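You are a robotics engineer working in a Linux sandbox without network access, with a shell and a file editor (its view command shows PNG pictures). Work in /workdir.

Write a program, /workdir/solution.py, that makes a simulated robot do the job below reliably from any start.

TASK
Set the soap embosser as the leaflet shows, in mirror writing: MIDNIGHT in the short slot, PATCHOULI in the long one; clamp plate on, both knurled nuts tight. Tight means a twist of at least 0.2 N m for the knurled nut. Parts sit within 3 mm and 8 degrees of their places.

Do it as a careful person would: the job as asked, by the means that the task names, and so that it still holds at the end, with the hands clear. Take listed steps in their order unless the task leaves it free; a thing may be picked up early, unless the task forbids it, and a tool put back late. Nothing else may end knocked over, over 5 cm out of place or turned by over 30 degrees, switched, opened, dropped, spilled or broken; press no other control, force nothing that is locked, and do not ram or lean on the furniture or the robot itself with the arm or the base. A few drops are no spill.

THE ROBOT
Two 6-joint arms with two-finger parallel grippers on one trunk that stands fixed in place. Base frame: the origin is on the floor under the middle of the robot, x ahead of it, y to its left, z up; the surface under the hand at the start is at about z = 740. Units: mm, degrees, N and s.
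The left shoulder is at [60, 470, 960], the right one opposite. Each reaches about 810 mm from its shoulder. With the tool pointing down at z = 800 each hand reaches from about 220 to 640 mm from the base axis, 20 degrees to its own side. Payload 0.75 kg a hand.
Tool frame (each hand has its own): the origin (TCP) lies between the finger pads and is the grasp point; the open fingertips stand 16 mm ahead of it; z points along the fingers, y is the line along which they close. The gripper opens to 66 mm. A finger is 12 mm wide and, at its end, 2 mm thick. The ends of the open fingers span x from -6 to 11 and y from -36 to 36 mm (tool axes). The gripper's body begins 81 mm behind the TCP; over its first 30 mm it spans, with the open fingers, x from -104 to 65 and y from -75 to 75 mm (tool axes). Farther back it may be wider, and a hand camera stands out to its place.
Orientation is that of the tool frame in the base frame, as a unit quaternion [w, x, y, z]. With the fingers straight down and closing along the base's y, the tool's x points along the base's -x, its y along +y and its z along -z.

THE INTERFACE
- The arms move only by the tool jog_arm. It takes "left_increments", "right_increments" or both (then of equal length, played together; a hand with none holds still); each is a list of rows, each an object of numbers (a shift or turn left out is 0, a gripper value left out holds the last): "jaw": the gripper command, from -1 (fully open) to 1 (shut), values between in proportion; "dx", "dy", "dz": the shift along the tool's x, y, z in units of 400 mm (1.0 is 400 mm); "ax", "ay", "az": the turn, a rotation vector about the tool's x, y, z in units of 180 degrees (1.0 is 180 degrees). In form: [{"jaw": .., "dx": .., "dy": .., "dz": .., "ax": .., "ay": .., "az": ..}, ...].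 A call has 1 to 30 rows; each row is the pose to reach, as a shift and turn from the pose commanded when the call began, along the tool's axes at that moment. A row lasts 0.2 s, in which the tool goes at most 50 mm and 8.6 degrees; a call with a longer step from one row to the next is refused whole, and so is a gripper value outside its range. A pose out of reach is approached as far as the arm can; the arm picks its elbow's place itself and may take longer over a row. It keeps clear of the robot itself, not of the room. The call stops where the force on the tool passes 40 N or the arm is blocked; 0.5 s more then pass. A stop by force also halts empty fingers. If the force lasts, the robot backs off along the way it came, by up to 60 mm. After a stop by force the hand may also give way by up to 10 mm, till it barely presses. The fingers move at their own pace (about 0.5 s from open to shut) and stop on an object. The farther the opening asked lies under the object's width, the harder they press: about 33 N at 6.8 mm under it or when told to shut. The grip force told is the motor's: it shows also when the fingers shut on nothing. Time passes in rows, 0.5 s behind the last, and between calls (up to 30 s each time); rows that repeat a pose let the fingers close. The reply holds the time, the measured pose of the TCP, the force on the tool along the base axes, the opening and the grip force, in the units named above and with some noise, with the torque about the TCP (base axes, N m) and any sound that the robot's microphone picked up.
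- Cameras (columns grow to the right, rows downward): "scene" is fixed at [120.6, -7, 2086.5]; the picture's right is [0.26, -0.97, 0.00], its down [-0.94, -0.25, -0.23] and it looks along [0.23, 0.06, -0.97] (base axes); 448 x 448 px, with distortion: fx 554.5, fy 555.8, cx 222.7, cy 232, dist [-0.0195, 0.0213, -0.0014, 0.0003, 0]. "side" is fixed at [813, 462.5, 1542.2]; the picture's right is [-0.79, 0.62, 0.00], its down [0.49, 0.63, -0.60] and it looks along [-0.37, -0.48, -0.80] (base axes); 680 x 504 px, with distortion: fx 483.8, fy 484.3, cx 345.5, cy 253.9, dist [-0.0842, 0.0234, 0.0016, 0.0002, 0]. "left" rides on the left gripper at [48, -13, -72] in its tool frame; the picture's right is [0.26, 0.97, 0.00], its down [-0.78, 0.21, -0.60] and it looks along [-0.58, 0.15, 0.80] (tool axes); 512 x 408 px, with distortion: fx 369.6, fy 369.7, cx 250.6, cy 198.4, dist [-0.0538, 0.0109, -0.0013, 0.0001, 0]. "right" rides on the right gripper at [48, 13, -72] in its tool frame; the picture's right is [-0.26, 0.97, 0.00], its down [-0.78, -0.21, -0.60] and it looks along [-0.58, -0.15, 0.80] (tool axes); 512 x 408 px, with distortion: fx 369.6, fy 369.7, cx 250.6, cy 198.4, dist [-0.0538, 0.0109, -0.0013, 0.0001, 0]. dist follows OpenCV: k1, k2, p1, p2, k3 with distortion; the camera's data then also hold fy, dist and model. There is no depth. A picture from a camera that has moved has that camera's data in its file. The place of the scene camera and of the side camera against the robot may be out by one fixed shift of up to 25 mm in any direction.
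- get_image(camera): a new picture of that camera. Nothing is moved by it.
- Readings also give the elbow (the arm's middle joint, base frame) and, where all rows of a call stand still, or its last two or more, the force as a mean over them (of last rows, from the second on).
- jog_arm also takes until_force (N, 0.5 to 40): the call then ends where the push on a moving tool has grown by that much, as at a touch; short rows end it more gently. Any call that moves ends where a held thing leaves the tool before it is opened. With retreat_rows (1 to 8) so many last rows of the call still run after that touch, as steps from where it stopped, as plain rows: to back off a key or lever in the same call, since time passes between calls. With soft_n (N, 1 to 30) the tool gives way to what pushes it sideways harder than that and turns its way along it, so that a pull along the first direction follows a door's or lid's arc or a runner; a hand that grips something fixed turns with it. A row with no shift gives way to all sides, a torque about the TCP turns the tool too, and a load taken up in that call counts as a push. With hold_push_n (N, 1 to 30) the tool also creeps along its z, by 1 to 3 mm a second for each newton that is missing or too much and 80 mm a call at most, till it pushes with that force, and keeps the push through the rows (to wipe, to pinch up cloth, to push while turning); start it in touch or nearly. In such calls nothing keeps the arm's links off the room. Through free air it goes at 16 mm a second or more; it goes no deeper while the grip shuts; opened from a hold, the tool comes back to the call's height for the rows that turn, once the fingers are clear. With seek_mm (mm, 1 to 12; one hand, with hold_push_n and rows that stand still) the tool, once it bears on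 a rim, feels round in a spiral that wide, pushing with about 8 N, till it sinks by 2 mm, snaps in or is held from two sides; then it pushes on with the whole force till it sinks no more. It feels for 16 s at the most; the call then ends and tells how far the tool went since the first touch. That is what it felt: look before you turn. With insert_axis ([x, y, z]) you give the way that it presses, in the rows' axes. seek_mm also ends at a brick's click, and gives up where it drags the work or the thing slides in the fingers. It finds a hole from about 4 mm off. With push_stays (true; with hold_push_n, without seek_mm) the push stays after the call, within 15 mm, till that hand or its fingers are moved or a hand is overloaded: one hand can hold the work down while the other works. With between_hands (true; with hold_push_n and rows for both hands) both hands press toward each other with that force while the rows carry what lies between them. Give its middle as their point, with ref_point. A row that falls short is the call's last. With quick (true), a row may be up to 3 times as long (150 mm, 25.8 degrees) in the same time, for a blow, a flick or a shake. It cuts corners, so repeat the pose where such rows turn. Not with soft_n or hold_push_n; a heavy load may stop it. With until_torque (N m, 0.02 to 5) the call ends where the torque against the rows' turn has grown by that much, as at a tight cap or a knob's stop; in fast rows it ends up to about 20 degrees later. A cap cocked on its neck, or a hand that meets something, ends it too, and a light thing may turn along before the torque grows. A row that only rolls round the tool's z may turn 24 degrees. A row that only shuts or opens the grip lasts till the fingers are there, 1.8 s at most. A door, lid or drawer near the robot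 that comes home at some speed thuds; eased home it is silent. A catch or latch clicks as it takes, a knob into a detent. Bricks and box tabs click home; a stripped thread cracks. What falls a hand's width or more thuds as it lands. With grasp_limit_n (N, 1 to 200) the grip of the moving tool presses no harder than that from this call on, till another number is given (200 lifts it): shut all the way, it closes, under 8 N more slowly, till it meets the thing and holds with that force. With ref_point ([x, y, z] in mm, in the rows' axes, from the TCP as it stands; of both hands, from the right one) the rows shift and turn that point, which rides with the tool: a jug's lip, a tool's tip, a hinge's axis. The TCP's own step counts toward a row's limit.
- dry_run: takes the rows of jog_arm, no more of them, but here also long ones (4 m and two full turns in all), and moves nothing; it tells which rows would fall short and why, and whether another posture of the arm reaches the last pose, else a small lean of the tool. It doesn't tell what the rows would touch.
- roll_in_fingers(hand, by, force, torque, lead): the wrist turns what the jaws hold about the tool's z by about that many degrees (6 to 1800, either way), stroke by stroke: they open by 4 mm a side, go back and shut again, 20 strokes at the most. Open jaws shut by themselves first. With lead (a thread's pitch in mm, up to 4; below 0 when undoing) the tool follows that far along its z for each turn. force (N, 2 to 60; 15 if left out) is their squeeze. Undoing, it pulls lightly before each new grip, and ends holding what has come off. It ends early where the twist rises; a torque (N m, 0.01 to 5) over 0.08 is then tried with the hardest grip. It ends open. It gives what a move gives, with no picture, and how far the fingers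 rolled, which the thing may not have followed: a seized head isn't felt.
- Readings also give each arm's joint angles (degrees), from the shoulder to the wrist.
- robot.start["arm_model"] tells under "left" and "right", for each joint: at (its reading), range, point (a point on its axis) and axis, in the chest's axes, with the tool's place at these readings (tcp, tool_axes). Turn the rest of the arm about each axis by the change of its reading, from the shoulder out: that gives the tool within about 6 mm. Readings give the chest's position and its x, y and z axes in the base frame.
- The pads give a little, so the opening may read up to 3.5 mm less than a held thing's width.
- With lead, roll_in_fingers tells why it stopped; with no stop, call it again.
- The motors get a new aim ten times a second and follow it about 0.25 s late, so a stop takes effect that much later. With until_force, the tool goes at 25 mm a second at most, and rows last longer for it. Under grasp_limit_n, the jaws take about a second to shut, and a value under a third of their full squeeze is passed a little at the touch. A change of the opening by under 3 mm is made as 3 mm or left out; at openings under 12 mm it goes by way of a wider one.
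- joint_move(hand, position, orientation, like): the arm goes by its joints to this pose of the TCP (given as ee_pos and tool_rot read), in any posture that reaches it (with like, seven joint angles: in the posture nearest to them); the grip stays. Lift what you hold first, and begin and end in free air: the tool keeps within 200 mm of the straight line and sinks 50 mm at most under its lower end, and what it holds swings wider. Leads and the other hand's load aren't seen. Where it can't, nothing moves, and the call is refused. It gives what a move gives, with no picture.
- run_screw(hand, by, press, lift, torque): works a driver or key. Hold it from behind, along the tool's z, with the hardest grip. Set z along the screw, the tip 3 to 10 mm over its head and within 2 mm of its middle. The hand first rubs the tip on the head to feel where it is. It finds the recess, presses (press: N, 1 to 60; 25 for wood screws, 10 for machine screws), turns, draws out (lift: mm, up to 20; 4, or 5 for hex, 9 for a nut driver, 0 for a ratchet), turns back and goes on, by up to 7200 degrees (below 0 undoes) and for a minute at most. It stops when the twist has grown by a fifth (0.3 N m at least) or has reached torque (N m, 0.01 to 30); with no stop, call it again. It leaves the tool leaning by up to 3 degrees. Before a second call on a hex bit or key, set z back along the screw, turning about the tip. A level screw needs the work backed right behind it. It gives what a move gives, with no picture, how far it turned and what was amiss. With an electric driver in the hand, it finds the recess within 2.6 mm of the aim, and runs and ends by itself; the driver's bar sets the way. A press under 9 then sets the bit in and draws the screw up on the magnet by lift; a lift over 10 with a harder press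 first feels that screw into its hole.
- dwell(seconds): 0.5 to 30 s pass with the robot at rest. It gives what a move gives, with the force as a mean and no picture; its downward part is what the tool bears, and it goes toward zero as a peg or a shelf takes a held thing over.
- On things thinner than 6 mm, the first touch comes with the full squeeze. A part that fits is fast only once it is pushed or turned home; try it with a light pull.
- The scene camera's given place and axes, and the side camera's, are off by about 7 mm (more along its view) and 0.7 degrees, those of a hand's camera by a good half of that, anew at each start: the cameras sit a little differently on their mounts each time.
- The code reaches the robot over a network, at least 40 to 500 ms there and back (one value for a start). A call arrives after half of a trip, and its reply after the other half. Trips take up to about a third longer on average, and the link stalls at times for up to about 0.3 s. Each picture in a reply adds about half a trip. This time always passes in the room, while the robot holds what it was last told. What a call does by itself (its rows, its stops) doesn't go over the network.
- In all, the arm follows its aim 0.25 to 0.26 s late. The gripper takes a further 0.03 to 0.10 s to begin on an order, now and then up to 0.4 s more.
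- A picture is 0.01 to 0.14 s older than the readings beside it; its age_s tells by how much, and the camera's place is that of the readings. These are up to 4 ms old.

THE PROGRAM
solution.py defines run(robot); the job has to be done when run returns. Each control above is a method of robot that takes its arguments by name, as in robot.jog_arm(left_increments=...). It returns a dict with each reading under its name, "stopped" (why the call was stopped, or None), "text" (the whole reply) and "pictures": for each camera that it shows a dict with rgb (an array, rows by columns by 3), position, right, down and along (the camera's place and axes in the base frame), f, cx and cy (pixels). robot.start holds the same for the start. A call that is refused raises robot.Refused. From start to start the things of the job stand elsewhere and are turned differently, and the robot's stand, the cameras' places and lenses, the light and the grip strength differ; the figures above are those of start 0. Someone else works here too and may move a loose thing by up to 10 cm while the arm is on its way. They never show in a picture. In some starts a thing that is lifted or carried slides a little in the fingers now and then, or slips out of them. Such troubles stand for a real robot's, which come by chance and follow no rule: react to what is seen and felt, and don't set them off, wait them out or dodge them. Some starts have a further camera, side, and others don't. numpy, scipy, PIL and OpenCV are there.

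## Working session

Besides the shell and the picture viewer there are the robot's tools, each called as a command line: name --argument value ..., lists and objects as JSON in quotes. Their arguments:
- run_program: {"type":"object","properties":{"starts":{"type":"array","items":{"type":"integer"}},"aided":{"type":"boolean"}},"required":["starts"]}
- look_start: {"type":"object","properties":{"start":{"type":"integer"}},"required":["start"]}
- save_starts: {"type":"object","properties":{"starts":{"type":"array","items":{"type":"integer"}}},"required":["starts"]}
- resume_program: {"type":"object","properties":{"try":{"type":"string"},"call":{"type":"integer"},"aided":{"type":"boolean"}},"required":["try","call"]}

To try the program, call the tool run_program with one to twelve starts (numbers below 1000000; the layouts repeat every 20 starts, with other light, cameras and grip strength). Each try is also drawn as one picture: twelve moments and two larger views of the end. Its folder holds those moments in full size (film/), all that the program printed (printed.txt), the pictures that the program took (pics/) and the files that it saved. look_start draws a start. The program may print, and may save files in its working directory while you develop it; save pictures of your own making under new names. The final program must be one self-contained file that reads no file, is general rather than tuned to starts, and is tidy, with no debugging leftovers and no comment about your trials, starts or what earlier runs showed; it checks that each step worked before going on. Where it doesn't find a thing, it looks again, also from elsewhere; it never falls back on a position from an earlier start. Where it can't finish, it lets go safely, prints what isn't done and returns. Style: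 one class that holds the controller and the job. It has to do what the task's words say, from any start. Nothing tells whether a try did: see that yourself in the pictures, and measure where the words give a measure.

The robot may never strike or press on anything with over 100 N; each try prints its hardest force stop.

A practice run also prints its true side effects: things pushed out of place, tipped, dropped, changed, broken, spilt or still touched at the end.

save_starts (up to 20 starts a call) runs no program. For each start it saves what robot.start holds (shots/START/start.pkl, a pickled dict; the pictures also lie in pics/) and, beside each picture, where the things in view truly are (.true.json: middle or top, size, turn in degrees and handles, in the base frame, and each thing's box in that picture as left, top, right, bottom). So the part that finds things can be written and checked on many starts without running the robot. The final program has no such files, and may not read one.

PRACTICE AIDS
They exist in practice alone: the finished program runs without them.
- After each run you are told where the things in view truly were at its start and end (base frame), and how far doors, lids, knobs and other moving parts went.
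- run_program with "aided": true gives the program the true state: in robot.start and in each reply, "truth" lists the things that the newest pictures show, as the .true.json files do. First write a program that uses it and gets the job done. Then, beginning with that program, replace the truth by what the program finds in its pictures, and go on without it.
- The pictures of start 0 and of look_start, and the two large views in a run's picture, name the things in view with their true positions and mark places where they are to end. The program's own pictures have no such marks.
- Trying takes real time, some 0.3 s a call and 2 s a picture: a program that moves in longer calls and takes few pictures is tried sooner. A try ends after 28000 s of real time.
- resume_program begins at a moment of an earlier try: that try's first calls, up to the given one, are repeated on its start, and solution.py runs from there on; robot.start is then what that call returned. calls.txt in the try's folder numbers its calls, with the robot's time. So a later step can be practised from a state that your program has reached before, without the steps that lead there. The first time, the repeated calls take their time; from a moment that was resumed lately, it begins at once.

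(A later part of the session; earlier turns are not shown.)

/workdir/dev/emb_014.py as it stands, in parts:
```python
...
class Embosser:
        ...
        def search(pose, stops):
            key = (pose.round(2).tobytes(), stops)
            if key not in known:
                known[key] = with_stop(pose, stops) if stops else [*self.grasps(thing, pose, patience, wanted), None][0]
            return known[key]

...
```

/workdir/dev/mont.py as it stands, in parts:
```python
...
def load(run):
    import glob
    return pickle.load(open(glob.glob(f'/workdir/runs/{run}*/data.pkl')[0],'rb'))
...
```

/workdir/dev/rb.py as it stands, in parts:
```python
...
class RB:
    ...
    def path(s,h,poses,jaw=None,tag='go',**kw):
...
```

View /workdir/runs/035_start409/pics/006_scene.png

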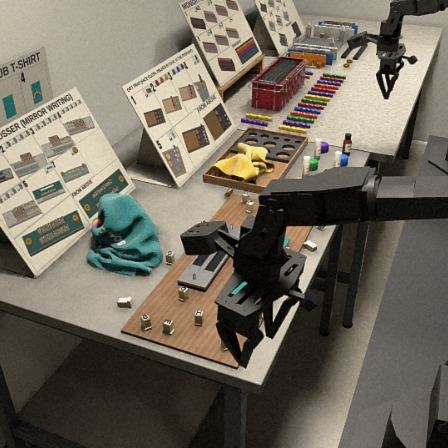

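```bash
cd /workdir; sed -n 960,1330p dev/emb.py
```

```text
            for pose in poses:
                self.travel(arm, pose)
                if self.find_fingers(arm):
                    break
            for pose in poses:
                self.travel(arm, pose)
                views.append(self.look(arm))
                self.register(views[-1])
                self.adjust(views)
            if not any(view.matches for view in views if view.arm is arm):
                raise RuntimeError("the frame and the plate were not seen")
            views += self.scan(arm, views)
            self.park(arm)
        things = [self.board, self.frame, self.plate]
        self.board.pose = fit(BOARD, self.board.pose, views, [8, 8, 0.01, 0.01, 0.01, 2], (20, 14, 10, 6),
                              things[1:]).pose
        for _ in range(3):
            for view in views:
                self.align(view)
                masks = [visible(view, place(thing.pose, thing.shape.points), things) for thing in things]
                view.matches = [(thing, match_edges(view, thing.shape, thing.pose, 2, seen))
                                for thing, seen in zip(things, masks) if seen.any()]
            self.adjust(views)
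        self.battens = Record(shape=BATTENS, pose=self.plate.pose)
        return [view for view in views if self.align(view)]

    def scan(self, arm, earlier):
        """Takes views of the hand's half of the work until every place has been seen a few times."""
        cells = place(self.board.pose, grid(range(-170, 171, 34), arm.side * np.arange(-20, 301, 32), [10]))
        targets = place(self.board.pose, grid((-130, -45, 45, 130), arm.side * np.array([30, 110, 190, 260])))
        for point in self.lost:
            if arm.side * (point[1] - self.board.pose[1, 3]) > 0:
                cells = np.vstack([cells, point + grid(range(-105, 106, 35), range(-105, 106, 35))])
                targets = np.vstack([targets, point + grid((-60, 0, 60), (-60, 0, 60))])
        sample_view = self.look(arm)

        def sees(view):
            return visible(view, cells, []) & (np.linalg.norm(cells - view.camera[:3, 3], axis=1) < 350)

        options = []
        for i, target in enumerate(targets):
            for swing in (-60 + (i + self.scans) % 3 * 20, 40 + (i + self.scans) % 4 * 20):
                pose = self.high_viewpoint(arm, target, swing, -25)
                if pose is not None:
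                    sample_view.camera = pose @ self.mount(arm)
                    options.append((pose, sees(sample_view)))
        counts, poses = np.sum([np.zeros(len(cells))] + [sees(view) for view in earlier], 0), []
        while options and len(poses) < 12 + 3 * len(self.lost) and (counts < 3).mean() > 0.02:
            options.sort(key=lambda option: (option[1] * 0.3 ** counts).sum())
            pose, seen = options.pop()
            poses.append(pose)
            counts += seen
        views = []
        while poses:
            here = self.joints(arm)
            poses.sort(key=lambda pose: -abs(self.solve(arm, pose) - here).max())
            self.travel(arm, poses.pop())
            views.append(self.look(arm))
        return views

    def map_clutter(self, views):
        """Heights to keep above: a bank around the work, and coloured things as far as the views allow them."""
        steps = np.arange(300) * self.MAP_CELL - self.MAP_MARGIN
        cells = grid(steps, steps, [TABLE_Z])
        local = place(invert(self.board.pose), cells)
        outside = (abs(local[:, :2]) - BOARD.face[2, :2]).max(1)
        heights = (np.clip(2 * (outside - 55), 0, 80) + np.clip(3 * (outside - 140), 0, 150)) * (local[:, 0] > -150)
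        around, levels = (outside > 10) & (outside < 170) & (local[:, 0] > -150), np.arange(6, 160, 8)
        voxels = cells[around, None] + grid([0], [0], levels)
        coloured, clear = np.zeros(voxels.shape[:2]), np.zeros(voxels.shape[:2])
        for view in views:
            mask = cv2.morphologyEx(np.uint8((view.red < -0.1) | (view.red > 0.35)), cv2.MORPH_CLOSE, np.ones((25, 25)))
            pixels = project(view, voxels)
            coloured += sample(view.free * mask, pixels) > 0.5
            clear += sample(view.free * (1 - mask), pixels) > 0.5
        solid = np.cumprod((coloured > 0) & (clear < 0.15 * coloured + 0.5) | (coloured + clear == 0), axis=1)
        heights[around] = np.maximum(heights[around], (solid * levels).max(1) * (coloured[:, 0] > 0))
        self.clutter = heights.reshape(len(steps), -1).astype(np.float32)

    def floor(self, points):
        """The height of the table, board, frame or plate at these points."""
        heights = np.full(np.shape(points)[:-1], TABLE_Z)
        for thing in (self.board, self.frame, self.plate):
            over = (abs(place(invert(thing.pose), points)[..., :2]) < thing.shape.face[2, :2]).all(-1)
            heights = np.where(over, np.maximum(heights, thing.pose[2, 3]), heights)
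        x, y, _ = np.moveaxis(place(invert(self.frame.pose), points), -1, 0)
        sunk = (abs(abs(x) - SLOT_X) < 5) & (abs(y) < SLOT_HALF[1] - 5) & (not self.plate_on)
        return heights - SLOT_DEPTH * sunk

    def views_of(self, point, views, most=5):
        """The views that show most around a point, from directions as different as can be."""
        around = point + grid((-9, 9), (-9, 9), (-6, 12))
        rated = []
        for view in views:
            ray = view.camera[:3, 3] - point
            share = visible(view, around, [self.frame, self.plate]).mean()
            if share > 0.55 and np.linalg.norm(ray) < 450:
                rated.append([share ** 2 / np.linalg.norm(ray) ** 2, ray / np.linalg.norm(ray), view])
        chosen = []
        while rated and len(chosen) < most:
            rated.sort(key=lambda entry: entry[0])
            _, ray, view = rated.pop()
            chosen.append(view)
            for entry in rated:
                entry[0] *= min(1, 0.2 + 2 * np.linalg.norm(entry[1] - ray))
        return chosen

    def find_at(self, shape, point, views, others, reach=12):
        """The best pose of a block or nut that rests somewhere near a point."""
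        views = self.views_of(point, views)
        others = [thing for thing in without(others, self.board, self.battens) if distance(point, thing) < 40]
        steps, guesses = np.arange(-reach, reach + 0.1, 1.5), []
        for attitudes, keep in zip(shape.attitudes, (4, 1)):
            poses = [resting(shape, attitude, *point[:2], floor) for attitude in attitudes
                     for floor in np.unique(self.floor(point + grid((-7, 7), (-7, 7))))]
            guesses += search_edges(shape, poses, grid(steps, steps), views[:4], others, keep)
        fits = [judge(fit(shape, guess, views, [2, 2, 1, 3, 3, 6], (3, 2, 2), others), views) for guess in guesses]
        return max(fits, key=lambda found: found.merit)

    def spots(self, views):
        """Places where something stands out from the board or the table."""
        local = grid(np.arange(-280, 301, 2), np.arange(-430, 411, 2)).reshape(291, -1, 3)
        points = place(self.board.pose, local)
        points[..., 2] = self.floor(points) + 8
        likely = (abs(local[..., :2] - [10, -10]) <= [190, 320]).all(-1)
        for point in self.lost:
            likely |= np.linalg.norm(points - point, axis=-1) < 130
        total, count = np.zeros(points.shape[:2] + (2,)), np.full(points.shape[:2], 0.5)
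        for view in views:
            light = np.log(cv2.GaussianBlur(view.image[..., 2], (0, 0), 1.5) + 8)
            bright = cv2.morphologyEx(light, cv2.MORPH_TOPHAT, np.ones((41, 41), np.uint8))
            beige = (view.yellow - 0.85 * view.red).clip(0, 0.15) + 0.3 * bright.clip(0, 0.4)
            cues = np.dstack([beige * (view.red > -0.06), view.yellow > 0.5]).astype(np.float32)
            pixels = project(view, points)
            seen = sample(view.free, pixels) * (np.linalg.norm(points - view.camera[:3, 3], axis=-1) < 420)
            total += sample(cues, pixels) * seen[..., None]
            count += seen
        beige, brass = np.moveaxis(total / count[..., None], -1, 0)
        found = []
        for shape, cue, size, least in ((NUT, brass, 4, 0.1), (BLOCK, beige, 2.2, 0.01)):
            peaks = cv2.GaussianBlur(cue, (0, 0), size) - cv2.GaussianBlur(cue, (0, 0), 3 * size)
            where = (peaks == ndimage.maximum_filter(peaks, 7)) & (peaks > least) & likely
            found += [(shape, point) for point in points[where]]
        return found

    def viewpoint(self, target, wish, arms, span=165):
        """An arm and a clear pose from which its camera sees a target, as nearly from a wished side as can be."""
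        options = []
        for arm in arms:
            here = self.joints(arm)
            for yaw, tilt, _ in grid(range(0, 360, 15), range(-40, 31, 10)):
                pose = pointing(yaw, tilt)
                camera = pose @ self.mount(arm)
                pose[:3, 3] = target - camera[:3, 3] - span * camera[:3, 2]
                q = self.solve(arm, pose)
                if leeway(q) > 3:
                    effort = abs(q - here).max() / 15 if arm is self.busy else 15
                    options.append([angle(-camera[:3, 2], wish) + effort, arm, pose])
        for _, arm, pose in sorted(options, key=lambda option: option[0]):
            if self.crowding(place(pose, hand_points(FULL_OPENING)), self.obstacles(), 12) < 2:
                return arm, pose
        return None, None

    def use(self, arm):
        """Makes room for an arm by parking the other."""
        if self.busy and self.busy is not arm:
            self.park(self.busy)
        self.busy = arm

    def close_views(self, target, wishes, span=165):
        views = []
        for wish in wishes:
            arm, pose = self.viewpoint(target, wish, self.arms.values(), span)
            if arm:
                self.use(arm)
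                self.travel(arm, pose, opening=FULL_OPENING)
                views.append(self.look(arm))
                self.align(views[-1])
        return views

    def inspect(self, thing, views):
        """Finds a doubtful thing anew with the help of closer views."""
        point = thing.pose[:3, 3]
        wishes = [(0.3, 0.3, 1), (-0.3, -0.3, 1)]
        if thing.shape is BLOCK and not upright(thing):
            wishes[0] = thing.pose[:3, 2] + [0, 0, 0.8]
        return self.find_at(thing.shape, point, views + self.close_views(point, wishes),
                            without(self.obstacles(), thing))

    def survey(self, views):
        """Finds all loose blocks and nuts: those known before, the others, then those that touch others."""
        before, self.loose = self.loose, []
        for thing in before:
            seeing = self.views_of(thing.pose[:3, 3], views)
            found = judge(fit(thing.shape, thing.pose, seeing, [2, 2, 1, 3, 3, 6], (4, 3, 2),
                              [self.frame, self.plate] + self.fitted() + without(before, thing)), seeing)
            if found.merit > 0.55 and self.has_room(found):
                self.loose.append(found)
        for thing in self.fitted() + self.loose:
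            self.explain(thing, views)
        for second_round in (False, True):
            finds = []
            for shape, point in self.spots(views):
                seeing = self.views_of(point, views)
                near = any(distance(point, thing) < 25 for thing in self.loose)
                probes = [Record(shape=shape, pose=shift(*point + offset)) for offset in grid((-6, 0, 6), (-6, 0, 6))]
                if near == second_round and seeing and max(tint(probe, seeing) for probe in probes) > 0.3:
                    finds.append(self.find_at(shape, point, views, self.obstacles()))
            for found in sorted(finds, key=lambda found: -found.merit):
                if found.merit < 0.27 or not self.has_room(found):
                    continue
                if any(apart(found.pose, thing.pose) < 45 for thing in self.loose):
                    found = self.find_at(found.shape, found.pose[:3, 3], views, self.obstacles(), 6)
                if 0.27 < found.merit < 0.5 or len(self.views_of(found.pose[:3, 3], views)) < 2:
                    found = self.inspect(found, views)
                if found.merit > 0.42 and self.has_room(found):
                    self.loose.append(found)
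                    self.explain(found, views)

    @staticmethod
    def explain(thing, views):
        for view in views:
            blank_out(view, [place(thing.pose, body) for body in thing.shape.bodies], 0)

    def has_room(self, thing):
        core = place(thing.pose, thing.shape.core)
        return all(distance(core, other).min() > 2 for other in without(self.obstacles(), self.board, thing))

    def refind(self, thing, view, reach=6, pose=None):
        """A thing as one near view shows it, about where it is believed to be or about another pose."""
        pose = thing.pose if pose is None else pose
        others = [other for other in without(self.obstacles(), thing, self.board) if apart(other.pose, pose) < 170]
        poses, steps = [swivelled(pose, yaw) for yaw in thing.shape.turns], np.arange(-reach, reach + 0.1, 0.5)
        guesses = search_edges(thing.shape, poses, grid(steps, steps), [view], others, 2)
        return max((judge(fit(thing.shape, guess, [view], [1.5, 1.5, 0.6, 1, 1, 5], (4, 3, 2), others), [view])
                    for guess in guesses), key=lambda found: found.score)

    def move_frame(self, pose):
        """Notes a new pose of the frame and of all that sits on it."""
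        move = pose @ invert(self.frame.pose)
        for thing in self.fitted() + [self.plate] * self.plate_on:
            thing.pose = move @ thing.pose
        self.frame.pose = pose

    def relocate(self, thing, views, heights, freedom):
        """Board, frame or plate as the views show it: where it was, or else where its colours lead."""
        others = without([self.frame, self.plate], thing) + self.fitted()
        guesses = [thing.pose] + [search_face(views, thing.shape, level(thing.pose, height), 130,
                                              range(-44, 45, 2)).pose for height in heights]
        doubt = [6, 6, 2 * freedom, freedom, freedom, 3]
        return max((fit(thing.shape, level(guess, guess[2, 3] if freedom > 1 else heights[0]), views, doubt,
                        (14, 10, 7, 5, 3, 2), others) for guess in guesses), key=lambda found: found.score).pose

    def look_again(self):
        """Looks all over the work once more and finds everything anew."""
        views, self.scans = [], self.scans + 1
        for arm in self.arms.values():
            self.use(arm)
            views += self.scan(arm, views)
        board = self.relocate(self.board, views, [BOARD_Z], 0.01)
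        self.battens.pose, self.board.pose = board @ invert(self.board.pose) @ self.battens.pose, board
        if self.plate_on:
            plate = self.relocate(self.plate, views, [BOARD_Z + FRAME_HEIGHT + PLATE_THICKNESS], 0.01)
            self.move_frame(plate @ shift(z=-PLATE_THICKNESS))
        else:
            self.plate.pose = self.relocate(self.plate, views, BOARD_Z + np.array([6, 18, 34]), 5)
            self.move_frame(self.relocate(self.frame, views, [BOARD_Z + FRAME_HEIGHT], 0.01))
        aligned = [view for view in views if self.align(view)]
        views = aligned if len(aligned) > 0.7 * len(views) else views
        for arm in self.arms.values():
            if arm.nut and not self.stays_on(arm, views):
                arm.nut = None
        for row, blocks in self.rows.items():
            for index in range(0 if self.plate_on else len(blocks)):
                if not self.stays_set(row, index, views):
                    self.loose += blocks[index:]
                    del blocks[index:]
                    break
        self.survey(views)

    # Planning how to take a thing.

    def effort(self, arm, thing, pose, grip, things=None):
        """How awkward it is to take or to leave a thing at a pose with a grip, among the present or other things."""
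        tool = pose @ invert(grip)
        q = self.solve(arm, tool)
        if leeway(q) < 2 or tool[2, 2] > -0.6:
            return np.inf
        if min(leeway(self.solve(arm, above)) for above in (backed_off(tool, 38), shift(z=45) @ tool)) < 0:
            return np.inf
        narrow = hand_points(min(width_along(thing.shape, grip[1]) + 8, FULL_OPENING))
        points = [place(backed_off(tool, way), hand)
                  for way, hand in ((0, narrow), (14, narrow), (38, hand_points(FULL_OPENING)))]
        failures = sum(np.linalg.norm(untwist(invert(tool) @ other)) < 20 for other in self.mishaps)
        return (self.crowding(np.vstack(points), things or without(self.obstacles(), thing))
                + max(0, 14 - leeway(q)) / 3.5 + 4 * (1 + tool[2, 2]) + 5 * failures)

    def grasps(self, thing, pose, patience, wanted, skews=(0,), things=None):
        """The ways to take a thing that lies at a pose, the easiest first. The fingers square up a small skew."""
        found = []
        neighbours = [other for other in without(self.loose + self.fitted(), thing) if apart(other.pose, pose) < 35]
        for closing in thing.shape.closings:
            for tilt in self.TILTS if abs(pose[2, :3] @ closing) < 0.3 else ():
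                grip = grip_on(thing.shape, pose, closing, tilt)
                finger = hand_points(width_along(thing.shape, closing) - 4)[:len(FINGER_POINTS)]
                pads = place(pose @ invert(grip), finger)
                pinching = 15 * any(distance(pads, other).min() < 0 for other in neighbours)
                for arm, skew in product(self.arms.values(), skews):
                    cost = wanted(arm, grip) + 2 * abs(closing[2]) + abs(skew) / 4
                    if cost < patience:
                        cost += self.effort(arm, thing, swivelled(pose, skew), grip, things) + pinching
                    if cost < patience:
                        found.append(Record(cost=cost, arm=arm, grip=grip, tilt=tilt, skew=skew, stop=None))
        return sorted(found, key=lambda grasp: grasp.cost)

    def free_spots(self, thing, away, least_room=21):
        """Places on the board to set something down, with their costs, the best first.

        They lie as nearly as may be so far away from where the hands pass things to each other."""
        points = place(self.board.pose, grid(range(-104, 105, 8), range(-248, 249, 8), [8]))
        room = np.min([distance(points, other) for other in without(self.obstacles(), thing, self.board)], 0)
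        costs = (45 - room.clip(0, 45)) / 12 + abs(np.hypot(points[:, 0] - 340, points[:, 1] - 40) - away) / 70
        costs += abs(place(invert(self.board.pose), points)[:, 0]) > 100
        spots = []
        for i in np.argsort(costs):
            if room[i] > least_room and all(np.linalg.norm(points[i] - point) > 36 for _, point in spots):
                spots.append((costs[i], points[i]))
        return spots[:14]

    def plan(self, thing, wanted, stop_counts=(0, 1, 2), away=0):
        """The first move of the shortest way that ends with a wanted grip on a thing.

        At the last stop the thing stands upright, at an earlier one it lies as it does now.
        What is upside down is only laid on its side."""
        attitudes = {1: np.eye(4), 2: np.eye(4)}
        if thing.pose[2, 2] < -0.7:
            wanted, stop_counts, attitudes = lambda arm, grip: 0, [1], {1: turn_y(97) @ turn_z(90)}
        elif not upright(thing):
            attitudes[2][:3, :3] = thing.pose[:3, :3]

        def best_grasp(pose, stops):
            key = (pose.round(2).tobytes(), stops)
            if key not in known and stops:
                grasps = self.grasps(thing, pose, patience,
                                     lambda arm, grip: 0 if attitudes[stops][2, :3] @ grip[2, :3] < -0.6 else np.inf,
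                                     self.SKEWS if pose is thing.pose and patience > 10 else (0,))
                known[key] = None
                for grasp in grasps[:24]:
                    cost, grasp.stop = best_stop(grasp.arm, grasp.grip, stops)
                    grasp.cost += cost
                    if grasp.cost < (known[key].cost if known[key] else np.inf):
                        known[key] = grasp
            elif key not in known:
                known[key] = [*self.grasps(thing, pose, patience, wanted), None][0]
            return known[key]

        def best_stop(arm, grip, stops):
            key = (arm.name, grip[:3, :3].round(2).tobytes(), stops)
            if key not in known:
                known[key] = np.inf, None
                for penalty, (x, y, _) in spots:
                    for yaw in range(0, 360, 20) if penalty + 5 * stops < known[key][0] else ():
                        stop = resting(thing.shape, turn_z(yaw) @ attitudes[stops], x, y, BOARD_Z)
                        rest = leeway(self.solve(arm, stop @ invert(grip))) > 4 and best_grasp(stop, stops - 1)
                        if rest and penalty + rest.cost < known[key][0]:
                            effort = self.effort(arm, thing, stop, grip)
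                            if effort < min(patience, known[key][0] - penalty - rest.cost):
                                known[key] = penalty + rest.cost + effort, stop
            return known[key]

        for patience, least_room in ((8, 21), (20, 21), (20, 17), (60, 17)):
```

```bash
cd /workdir; cat > t.py <<'E'
import glob,json,re,os
import numpy as np
seen={}
for f in glob.glob('runs/*/pics/000_scene.json')+glob.glob('shots/*/pics/000_scene.json'):
    s=int(re.search(r'(?:start|shots/)(\d+)',f).group(1))
    d=json.load(open(f))
    seen[s]=(np.round(d['position']).astype(int).tolist(),np.round(d['along'],2).tolist(),round(d['f']),os.path.exists(f.replace('scene','side')))
for s in sorted(seen,key=lambda s:(s%20,s)):
    if s%20 in (0,9,1) or seen[s][1][2]>-0.85: print(s,s%20,*seen[s])
print(len(seen))
E
python3 t.py; cat runs/035_start409/calls.txt | head -14 | cut -c1-200
```

```text
0 0 [121, -7, 2086] [0.23, 0.06, -0.97] 554 True
100 0 [321, 114, 1765] [0.14, -0.1, -0.99] 415 True
120 0 [231, -259, 1714] [0.21, 0.32, -0.92] 468 True
200 0 [331, -1, 1768] [0.08, 0.05, -1.0] 371 True
400 0 [180, 373, 2053] [0.18, -0.25, -0.95] 531 True
1 1 [637, 5, 1781] [-0.16, 0.17, -0.97] 394 True
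21 1 [572, 329, 1757] [-0.08, -0.27, -0.96] 432 True
41 1 [304, 351, 1743] [0.14, -0.22, -0.97] 400 True
61 1 [273, 286, 1756] [0.15, -0.16, -0.98] 386 True
81 1 [482, 203, 2145] [-0.04, -0.07, -1.0] 507 True
101 1 [656, 304, 2114] [-0.12, -0.19, -0.98] 600 True
121 1 [327, 294, 1764] [0.11, -0.16, -0.98] 402 True
141 1 [553, 151, 1794] [-0.06, -0.08, -0.99] 450 True
161 1 [375, 275, 1775] [0.08, -0.13, -0.99] 390 True
181 1 [396, 181, 1793] [0.08, -0.11, -0.99] 413 True
301 1 [324, 258, 1772] [0.11, -0.12, -0.99] 388 True
341 1 [202, 11, 1762] [0.23, 0.16, -0.96] 411 True
401 1 [753, 155, 1747] [-0.3, -0.04, -0.95] 431 True
9 9 [467, -184, 1735] [0.04, 0.23, -0.97] 374 True
29 9 [603, -37, 1758] [-0.06, 0.14, -0.99] 422 True
109 9 [286, 449, 2021] [0.17, -0.33, -0.93] 512 True
129 9 [426, 95, 1760] [0.1, -0.12, -0.99] 365 True
309 9 [316, 454, 2025] [0.14, -0.32, -0.94] 513 True
329 9 [418, -232, 1716] [0.08, 0.28, -0.96] 366 True
409 9 [130, 991, 1532] [0.33, -0.76, -0.56] 567 True
101
1 0.9 s joint_move
2 4.2 s jog_arm
3 5.0 s joint_move
4 9.5 s jog_arm
5 9.6 s get_image
6 12.6 s jog_arm
7 15.9 s jog_arm
8 16.9 s jog_arm
9 20.2 s jog_arm
10 23.5 s jog_arm
11 26.7 s jog_arm
12 26.9 s get_image
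13 30.1 s jog_arm
14 33.4 s jog_arm
```

```bash
cd /workdir; sed -n 1330,1740p dev/emb.py
```

```text
        for patience, least_room in ((8, 21), (20, 21), (20, 17), (60, 17)):
            known, spots = {}, self.free_spots(thing, away, least_room)
            for count in stop_counts:
                if best_grasp(thing.pose, count):
                    return best_grasp(thing.pose, count)
        raise RuntimeError("no way to take it was found")

    # Taking and leaving things.

    def set_jaws(self, arm, opening, **options):
        self.play(arm, [arm.command] * 2, opening, **options)

    def confirm(self, thing, view):
        """Takes over a thing's pose from a near view, and its letter too if that is clear."""
        found = self.refind(thing, view)
        self.note("confirm", found.score, found.count, reading(found), untwist(invert(thing.pose) @ found.pose))
        if found.score < 0.4:
            self.lost.append(thing.pose[:3, 3])
            raise RuntimeError("it is not where it should be")
        thing.pose = found.pose
        if reading(found):
            thing.letters = np.maximum(thing.letters, found.letters) if reading(thing) else found.letters

    def misjudged(self, block, view):
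        """Whether a near view shows a block to lie another way round than was thought; its pose is then put right."""
        other = self.find_at(BLOCK, block.pose[:3, 3], [view], without(self.obstacles(), block), 6)
        turn = invert(block.pose) @ other.pose
        if min(turn[2, 2], abs(turn[1, 1])) > 0.7 or other.score < self.refind(block, view).score + 0.05:
            return False
        self.note("misjudged", other.score, turn[2, 2], turn[1, 1])
        vars(block).update(vars(other))
        return True

    def approach(self, thing, grasp):
        """Brings a hand over a thing and makes sure of where it is; gives the view."""
        self.use(grasp.arm)
        self.attempt = swivelled(thing.pose, grasp.skew) @ invert(grasp.grip)
        self.travel(grasp.arm, backed_off(self.attempt, 38), opening=FULL_OPENING)
        view = self.look(grasp.arm)
        self.confirm(thing, view)
        return view

    def pick(self, thing, grasp):
        arm = grasp.arm
        thing.pose = swivelled(thing.pose, grasp.skew)
        grip = grip_on(thing.shape, thing.pose, grasp.grip[1, :3], grasp.tilt)
        tool, tip = thing.pose @ invert(grip), shift(*TIP)
        self.slide(arm, backed_off(tool, 20), opening=width_along(thing.shape, grip[1]) + 8 + abs(grasp.skew) / 3)
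        self.settle(arm, backed_off(tool, 20), [1.5, 1, 2, 2, 2, 2], tip, 2)
        self.slide(arm, tool)
        self.settle(arm, tool, [1.2, 1, 1.2, 2, 2, 2], tip, 2)
        self.note("at", untwist(invert(tool) @ self.tool(arm)))
        self.set_jaws(arm, 0)
        if not -5 < self.opening(arm) - width_along(thing.shape, grip[1]) < 2.5:
            raise RuntimeError("the fingers did not close on it")
        arm.held, arm.source, arm.grip = thing, thing.pose, invert(self.tool(arm)) @ thing.pose
        arm.grip = shift(arm.grip[0, 3] - grip[0, 3], 0, arm.grip[2, 3] - grip[2, 3]) @ grip
        self.slide(arm, shift(z=45) @ tool, pace=15)
        self.check_grip(arm)
        self.attempt = None

    def check_grip(self, arm, others=()):
        """Looks how the held thing lies in the fingers; gives the view."""
        thing, view = arm.held, self.look(arm)
        if abs(self.opening(arm) - width_along(thing.shape, arm.grip[1]) + 1.5) > 3.5:
            raise RuntimeError("it is not in the fingers as it should be")
        tool, steps = self.tool(arm, view.joints), np.arange(-7, 7.1, 0.4)
        found = fit(thing.shape, tool @ arm.grip, [view], [1, 0.4, 1, 0.5, 2, 0.5], (7, 5, 3, 2), others, tool)
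        self.note("grip", self.opening(arm), found.score, found.count, untwist(invert(tool) @ found.pose @ invert(arm.grip) @ shift(*TIP)) - [*TIP, 0, 0, 0])
        if found.score < 0.6:
            offsets = grid(steps, [0], steps) @ tool[:3, :3].T
            guess, = search_edges(thing.shape, [tool @ arm.grip], offsets, [view], [], 1)
            slid = fit(thing.shape, guess, [view], [1, 0.4, 1, 0.5, 2, 0.5], (4, 3, 2), others, tool)
            self.note("slid", slid.score, untwist(invert(tool) @ slid.pose @ invert(arm.grip) @ shift(*TIP)) - [*TIP, 0, 0, 0])
            if slid.score > found.score + 0.15:
                found = slid
        if found.score > 0.3:
            arm.grip = invert(tool) @ found.pose
        thing.pose = tool @ arm.grip
        return view

    def release(self, arm):
        """Lets go where the hand is, draws back and looks."""
        thing, tool = arm.held, self.tool(arm)
        thing.pose, arm.held = tool @ arm.grip, None
        self.set_jaws(arm, self.opening(arm) + 8)
        self.slide(arm, backed_off(tool, 38))
        self.set_jaws(arm, FULL_OPENING)
        return self.look(arm)

    def put_down(self, arm, pose):
        thing = arm.held
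        self.travel(arm, shift(z=35) @ pose @ invert(arm.grip))
        self.check_grip(arm)
        tool = pose @ invert(arm.grip)
        self.slide(arm, shift(z=4) @ tool)
        self.settle(arm, shift(z=4) @ tool, [2, 2, 1, 2, 2, 4], arm.grip, 2)
        self.slide(arm, shift(z=-0.5) @ tool, pace=4, free=False)
        view = self.release(arm)
        thing.pose = shift(*thing.pose[:2, 3] - pose[:2, 3]) @ pose
        self.confirm(thing, view)

    def free_hand(self, arm):
        """Puts back what a hand holds, lets go of what it grips and draws it out of the work."""
        if not arm.in_step:
            self.resync(arm)
        if arm.held and self.opening(arm) > 4:
            tool = shift(z=1) @ arm.source @ invert(arm.grip)
            self.travel(arm, shift(z=35) @ tool)
            self.slide(arm, tool, free=False)
            self.release(arm)
        elif arm.held:
            self.lost += [point * [1, 1, 0] + [0, 0, BOARD_Z] for point in (arm.source[:3, 3], self.tool(arm)[:3, 3])]
        arm.held = None
        if self.tool(arm)[2, 3] < 815:
            self.set_jaws(arm, self.opening(arm) + 10)
            self.slide(arm, backed_off(self.tool(arm), 40))
        self.set_jaws(arm, FULL_OPENING)
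        self.park(arm)

    def set_aside(self, thing):
        grasp = self.plan(thing, lambda arm, grip: 0, (1, 2), self.ASIDE)
        self.approach(thing, grasp)
        self.pick(thing, grasp)
        self.put_down(grasp.arm, grasp.stop)

    def clear(self, base):
        """Sets aside whatever lies loose on the frame or on the plate."""
        for thing in sorted(self.loose, key=lambda thing: -thing.pose[1, 3]):
            if (abs(place(invert(base.pose), thing.pose[:3, 3])[:2]) < base.shape.face[2, :2]).all():
                self.set_aside(thing)

    def haul(self, thing):
        """Pinches a thing at the edge of reach however it lies, carries it closer and finds it there anew."""
        pinches, lowest = [], place(thing.pose, thing.shape.corners)[:, 2].min()
        for arm, turn, tilt, short in product(self.arms.values(), (-10, 0, 10), range(28, 50, 3), (0, 2, 4, 6)):
            yaw = heading(thing.pose[:3, 3] - arm.shoulder[:3, 3]) + turn
            tip = shift(*thing.pose[:2, 3], lowest + 5) @ turn_z(yaw) @ shift(x=-short)
            grip = invert(tip @ pointing(0, tilt) @ shift(*-TIP)) @ thing.pose
            cost = self.effort(arm, thing, thing.pose, grip) + short / 2
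            pinches.append(Record(cost=cost, arm=arm, grip=grip, skew=0))
        pinch = min(pinches, key=lambda pinch: pinch.cost)
        arm, attitude = pinch.arm, shift(*-thing.pose[:3, 3]) @ thing.pose
        stops = [(penalty, resting(thing.shape, turn_z(yaw) @ attitude, x, y, BOARD_Z + 1))
                 for penalty, (x, y, _) in self.free_spots(thing, self.ASIDE, 28) for yaw in range(-90, 91, 15)]
        cost, stop = min([(penalty + self.effort(arm, thing, stop, pinch.grip), stop) for penalty, stop in stops],
                         key=lambda option: option[0], default=(np.inf, None))
        self.note("haul", arm.name, pinch.cost, cost, untwist(pinch.grip))
        if pinch.cost + cost > 40:
            return
        self.approach(thing, pinch)
        tool = thing.pose @ invert(pinch.grip)
        self.slide(arm, backed_off(tool, 20), opening=2 * thing.shape.radius + 8)
        self.slide(arm, tool)
        self.settle(arm, tool, [1.2, 2, 1.2, 2, 2, 2], shift(*TIP), 3)
        self.note("at", untwist(invert(tool) @ self.tool(arm)))
        self.set_jaws(arm, 0)
        if self.opening(arm) < 8:
            raise RuntimeError("the fingers did not close on it")
        arm.held, arm.source, arm.grip = thing, thing.pose, invert(self.tool(arm)) @ thing.pose
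        self.slide(arm, shift(z=45) @ tool, pace=15)
        self.travel(arm, shift(z=35) @ stop @ invert(arm.grip))
        self.slide(arm, stop @ invert(arm.grip), pace=6, free=False)
        self.release(arm)
        self.attempt = None
        vars(thing).update(vars(self.inspect(thing, [])))

    def bring_within_reach(self, thing):
        """Moves a thing that no proper grip reaches, or that will be much harder to take with the frame filled."""
        filled = [self.board, self.battens, self.frame]
        filled += [Record(shape=BLOCK, pose=self.in_slot(row, y)) for row in WORDS for y in range(-56, 57, 14)]
        filled += [Record(shape=PLATE, pose=self.on_frame())] * (thing.shape is NUT)

        def least_cost(skews, things=None):
            return min([60] + [grasp.cost for grasp in self.grasps(thing, thing.pose, 60, lambda *_: 0, skews, things)])

        skews, now = (0,), least_cost((0,))
        if now > 20:
            skews, now = self.SKEWS, least_cost(self.SKEWS)
        self.note("hemmed", reading(thing) or "?n"[thing.shape is NUT], thing.pose[:3, 3], now)
        if now > 40:
            self.haul(thing)
        elif distance(thing.pose[None, :3, 3], self.frame)[0] < 110 and least_cost(skews, filled) > now + 10:
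            self.set_aside(thing)

    # Setting the letters.

    def in_slot(self, row, y, height=0.0):
        """The pose of a block in a slot, or so far above its floor."""
        return self.frame.pose @ shift(row * SLOT_X, y, BLOCK_HEIGHT / 2 - SLOT_DEPTH + height) @ turn_z(-90)

    def along_slot(self, thing):
        return place(invert(self.frame.pose), thing.pose[:3, 3])[1]

    def slot_places(self, arm, row, grip):
        """Where along its slot the next block comes down and where it ends, as far in as the arm reaches."""
        end, count = SLOT_HALF[row] - 1, len(self.rows[row])
        last = self.along_slot(self.rows[row][-1]) if count else -end - BLOCK_WIDTH / 2
        final = BLOCK_WIDTH * (count + 0.5) - end
        while final < end and leeway(self.solve(arm, self.in_slot(row, final) @ invert(grip))) < 3.5:
            final += 1
        return max(final, last + BLOCK_WIDTH + 3.5), final

    def setting_cost(self, row, thing, flips):
        """What it costs to set a block from a grip: by the left hand, which leans over the slot's free end."""
        left, costs = self.arms["left"], {}
        for tilt in (12, 20, 28, 34):
            grip = grip_on(BLOCK, np.eye(4), np.array([0, 1, 0]), tilt)
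            start, final = self.slot_places(left, row, grip)
            behind = final - BLOCK_WIDTH * (len(self.rows[row]) + 0.5) + SLOT_HALF[row] - 1
            effort = self.effort(left, thing, self.in_slot(row, start, 3), grip)
            costs[tilt] = (min(effort, 6) + abs(tilt - 25) / 10 + behind / 5, grip)
        least = min(cost for cost, _ in costs.values())

        def wanted(arm, grip):
            matches = [cost for flip in flips if arm is left for cost, setting in costs.values()
                       if abs((grip @ turn_z(flip) - setting)[:3, :3]).max() < 0.05]
            return min(matches, default=np.inf) - least

        return wanted

    def sight_frame(self, view):
        """Follows the frame, which may slide, in a near view; that also makes up for the arm's own errors."""
        others = [other for other in without(self.obstacles(), self.frame, self.board)
                  if apart(other.pose, self.frame.pose) < 170]
        guess = level(self.frame.pose, BOARD_Z + FRAME_HEIGHT)
        found = fit(FRAME, guess, [view], (2, 1.5, 0.8, 0.2, 0.3, 1), (8, 5, 3, 2), others)
        if found.score < 0.75:
            found = max(found, self.refind(self.frame, view, 12), key=lambda found: found.score)
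        self.note("frame", found.score, found.count, untwist(invert(self.frame.pose) @ found.pose), found.spread)
        if found.score < 0.5:
            raise RuntimeError("the frame is not where it was")
        self.move_frame(found.pose)

    def sits_right(self, row, index, views):
        """Whether the views show a block of a row down in its slot with the right letter, the right way up."""
        block, letter = self.rows[row][index], WORDS[row][index]
        others, rated = without(self.obstacles(), block, self.board), []
        for along in (-2, 0, 2, 4, 6):
            guess = self.in_slot(row, self.along_slot(block) + along)
            found = judge(fit(BLOCK, guess, views, [1.5, 0.8, 0.5, 1.5, 1.5, 2], (4, 3, 2), others), views)
            if found.letters is not None:
                rated.append((found.score + 2 * found.letters.max(), found))
        if not rated:
            return False
        found = max(rated, key=lambda entry: entry[0])[1]
        seat = self.in_slot(row, self.along_slot(found))
        miss, match = untwist(invert(seat) @ found.pose), found.letters[LETTERS.index(letter), 0]
        self.note("sits", letter, found.score, found.count, match, found.letters.max(), self.along_slot(found) - self.along_slot(block), miss)
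        if match < max(0.6, found.letters.max() - 0.08) or (abs(miss) > [1, 2.2, 2.5, 5, 5, 7]).any():
            return False
        block.pose = seat
        return True

    def stays_set(self, row, index, views):
        """Whether a block of a row sits right, by the views at hand or else by closer ones."""
        top = self.rows[row][index].pose[:3, 3] + [0, 0, 12]
        return (self.sits_right(row, index, self.views_of(top, views)) or
                self.sits_right(row, index, self.close_views(top, [(-0.5, 0.3, 1), (0.2, 0.4, 1)])))

    def seen_down(self, arm):
        """Whether the held block may be let go: a look doesn't show its sole to have stayed on a slot's rim."""
        block = arm.held
        view = self.check_grip(arm, [self.frame] + self.fitted())
        frame = fit(FRAME, self.frame.pose, [view], (2, 1.5, 2, 0.2, 0.3, 1), (8, 5, 3, 2), self.fitted() + [block])
        sole = invert(frame.pose) @ block.pose @ shift(z=-BLOCK_HEIGHT / 2)
        self.note("seen", frame.score, frame.count, sole[:3, 3], frame.spread[:3], untwist(invert(self.frame.pose) @ frame.pose))
        return frame.score < 0.6 or sole[2, 3] < -SLOT_DEPTH / 2

    def insert(self, arm, row):
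        """Lowers the held block into a slot and pushes the row together; tells whether it then sits right."""
        thing = arm.held
        start, final = self.slot_places(arm, row, arm.grip)
        down = min(start, SLOT_HALF[row] - 1.6 - BLOCK_WIDTH / 2)

        def tool(y, height, aside=0.0):
            return self.in_slot(row, y, height) @ shift(y=aside) @ invert(arm.grip)

        def sole():
            return arm.grip @ shift(z=-BLOCK_HEIGHT / 2)

        def where():
            return untwist(invert(self.in_slot(row, 0, -BLOCK_HEIGHT / 2)) @ self.tool(arm) @ sole())

        def move(y, height, aside, **options):
            x, v, z = where()[:3]
            way = self.in_slot(row, 0)[:3, :3] @ [-y - x, 0 if aside is None else aside - v, height - z]
            self.slide(arm, shift(*way) @ self.tool(arm), pace=3, **options)

        self.travel(arm, tool(start, 34))
        for aside in (0, 0, 1, -1, 2, -2):
            self.sight_frame(self.check_grip(arm))
            self.slide(arm, tool(start, 30))
            self.settle(arm, tool(start, 30), [1.2, 1.2, 4, 2, 2, 1.5], sole(), 2)
            self.slide(arm, tool(start, 9.5, aside))
            self.note("near", where())
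            self.settle(arm, tool(start, 9.5, aside), [1, 0.45, 1.2, 1.5, 1.5, 1.2], sole())
            self.note("over", start, final, where())
            if down < start - 1:
                move(down, 9, aside, free=False)
                self.note("beside", where())
            move(down, 0.5, None, free=False)
            self.note("down", where())
            if where()[2] < 3.5:
                if -where()[0] > final - 0.3:
                    move(final - 1, 0.5, 0, free=False)
                self.note("pushed", where())
                if self.seen_down(arm):
                    break
            self.slide(arm, tool(start, 16), tool(start, 34))
        else:
            raise RuntimeError("it did not go into its slot")
        self.loose = without(self.loose, thing)
        self.rows[row].append(thing)
        view = self.release(arm)
        for behind, block in enumerate(self.rows[row][::-1]):
            block.pose = self.in_slot(row, final - behind * BLOCK_WIDTH)
        self.sight_frame(view)
        if self.stays_set(row, len(self.rows[row]) - 1, [view]):
            return True
        self.loose.append(self.rows[row].pop())
        return False

    def next_block(self, letter):
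        """The handiest block with this letter, or else a lying one that may have it.

        A block is in doubt while it is unread, or read as a letter of which there are too many."""
        blocks = [thing for thing in self.loose if thing.shape is BLOCK]
        unset = "".join(word[len(self.rows[row]):] for row, word in WORDS.items())
        surplus = Counter(map(reading, blocks)) - Counter(unset + SPARE)
        doubted = [thing for thing in blocks if surplus[reading(thing)]]
        for thing in doubted:
            if upright(thing) and letter not in map(reading, blocks):
                vars(thing).update(vars(self.inspect(thing, [])))
        choices = [thing for thing in blocks if reading(thing) == letter]
        choices = choices or [thing for thing in doubted if not upright(thing)]
        if not choices:
            raise RuntimeError("no block with that letter was found")
        return max(choices, key=lambda thing: upright(thing) + thing.merit / 10)

    def set_letter(self, row):
        """Brings a row's next block into its slot, standing it up or turning it on the way if need be."""
        letter = WORDS[row][len(self.rows[row])]
        self.clear(self.frame)
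        for thing in list(self.loose):
            if thing.pose[0, 3] > self.frame.pose[0, 3] and not (upright(thing) and reading(thing) == SPARE):
                self.bring_within_reach(thing)
        for _ in range(20):
            thing = self.next_block(letter)
            known, flips = reading(thing), [0, 180]
            if known == letter and letter not in "HINO":
                flips = [180 * thing.letters[LETTERS.index(letter)].argmax()]
            grasp = self.plan(thing, self.setting_cost(row, thing, flips), (0, 1, 2) if known == letter else (1, 2))
            self.note("plan", letter, known, upright(thing), grasp.arm.name, grasp.tilt, grasp.cost, grasp.stop is not None)
            view = self.approach(thing, grasp)
            if reading(thing) != known or not upright(thing) and self.misjudged(thing, view):
                continue
            if grasp.stop is not None:
                self.pick(thing, grasp)
                self.put_down(grasp.arm, grasp.stop)
                continue
            if grasp.grip[1, 1] < 0:
                thing.pose, thing.letters = thing.pose @ turn_z(180), thing.letters[:, ::-1]
                grasp.grip = grasp.grip @ turn_z(180)
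            self.pick(thing, grasp)
            if self.insert(grasp.arm, row):
                return
            source = grasp.arm.source
            self.use(grasp.arm)
            self.travel(grasp.arm, backed_off(thing.pose @ invert(grasp.grip), 38), opening=FULL_OPENING)
            self.pick(thing, grasp)
            self.put_down(grasp.arm, source)
        raise RuntimeError("it took too many moves")

    # The plate.

    def on_frame(self, height=0.0):
        """The pose of the plate on the frame, or so far above its seat."""
        return self.frame.pose @ shift(z=PLATE_THICKNESS + height)

    def lower_plate(self, arm):
        """Lowers the held plate over the letters; tells whether they have come through its windows."""
        def tool(height, aside=(0, 0)):
            return self.on_frame(height) @ shift(*aside) @ invert(arm.grip)

        def where():
            return untwist(invert(self.on_frame()) @ self.tool(arm) @ arm.grip)

        self.slide(arm, tool(38), pace=15)
        self.check_grip(arm)
        lowest = -place(invert(arm.grip), hand_points(PLATE_WIDTH))[:, 2].min() - PLATE_THICKNESS
        for aside in ((0, 0), (0, 0), (1.2, 0), (-1.2, 0), (0, 1.5), (0, -1.5)):
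            self.slide(arm, tool(26, aside))
            self.settle(arm, tool(25, aside), [0.45, 0.6, 1.5, 0.6, 1, 0.3], arm.grip, 8)
            self.note("over", aside, where())
            for height in (14, lowest + 0.5):
                self.slide(arm, shift(z=max(height - where()[2], -12)) @ self.tool(arm), pace=3, free=False)
                self.note("down", height, where(), self.readings[arm.name + "_contact_force"])
                if where()[2] > 17:
                    break
            else:
                return True
            self.slide(arm, tool(33))
            self.check_grip(arm)
        return False

    def find_stud(self, side, view, others):
        """The seated plate and one of the studs, which need not stand in the middle of its bore, in a near view."""
        plate = self.refind(self.plate, view, 9, self.on_frame())
        plate = fit(PLATE, plate.pose, [view], [2, 2, 1, 0.3, 0.3, 1], (3, 2, 2), others)
        foot, steps = plate.pose @ shift(y=side * STUD_Y), np.arange(-2.4, 2.5, 0.2)
```

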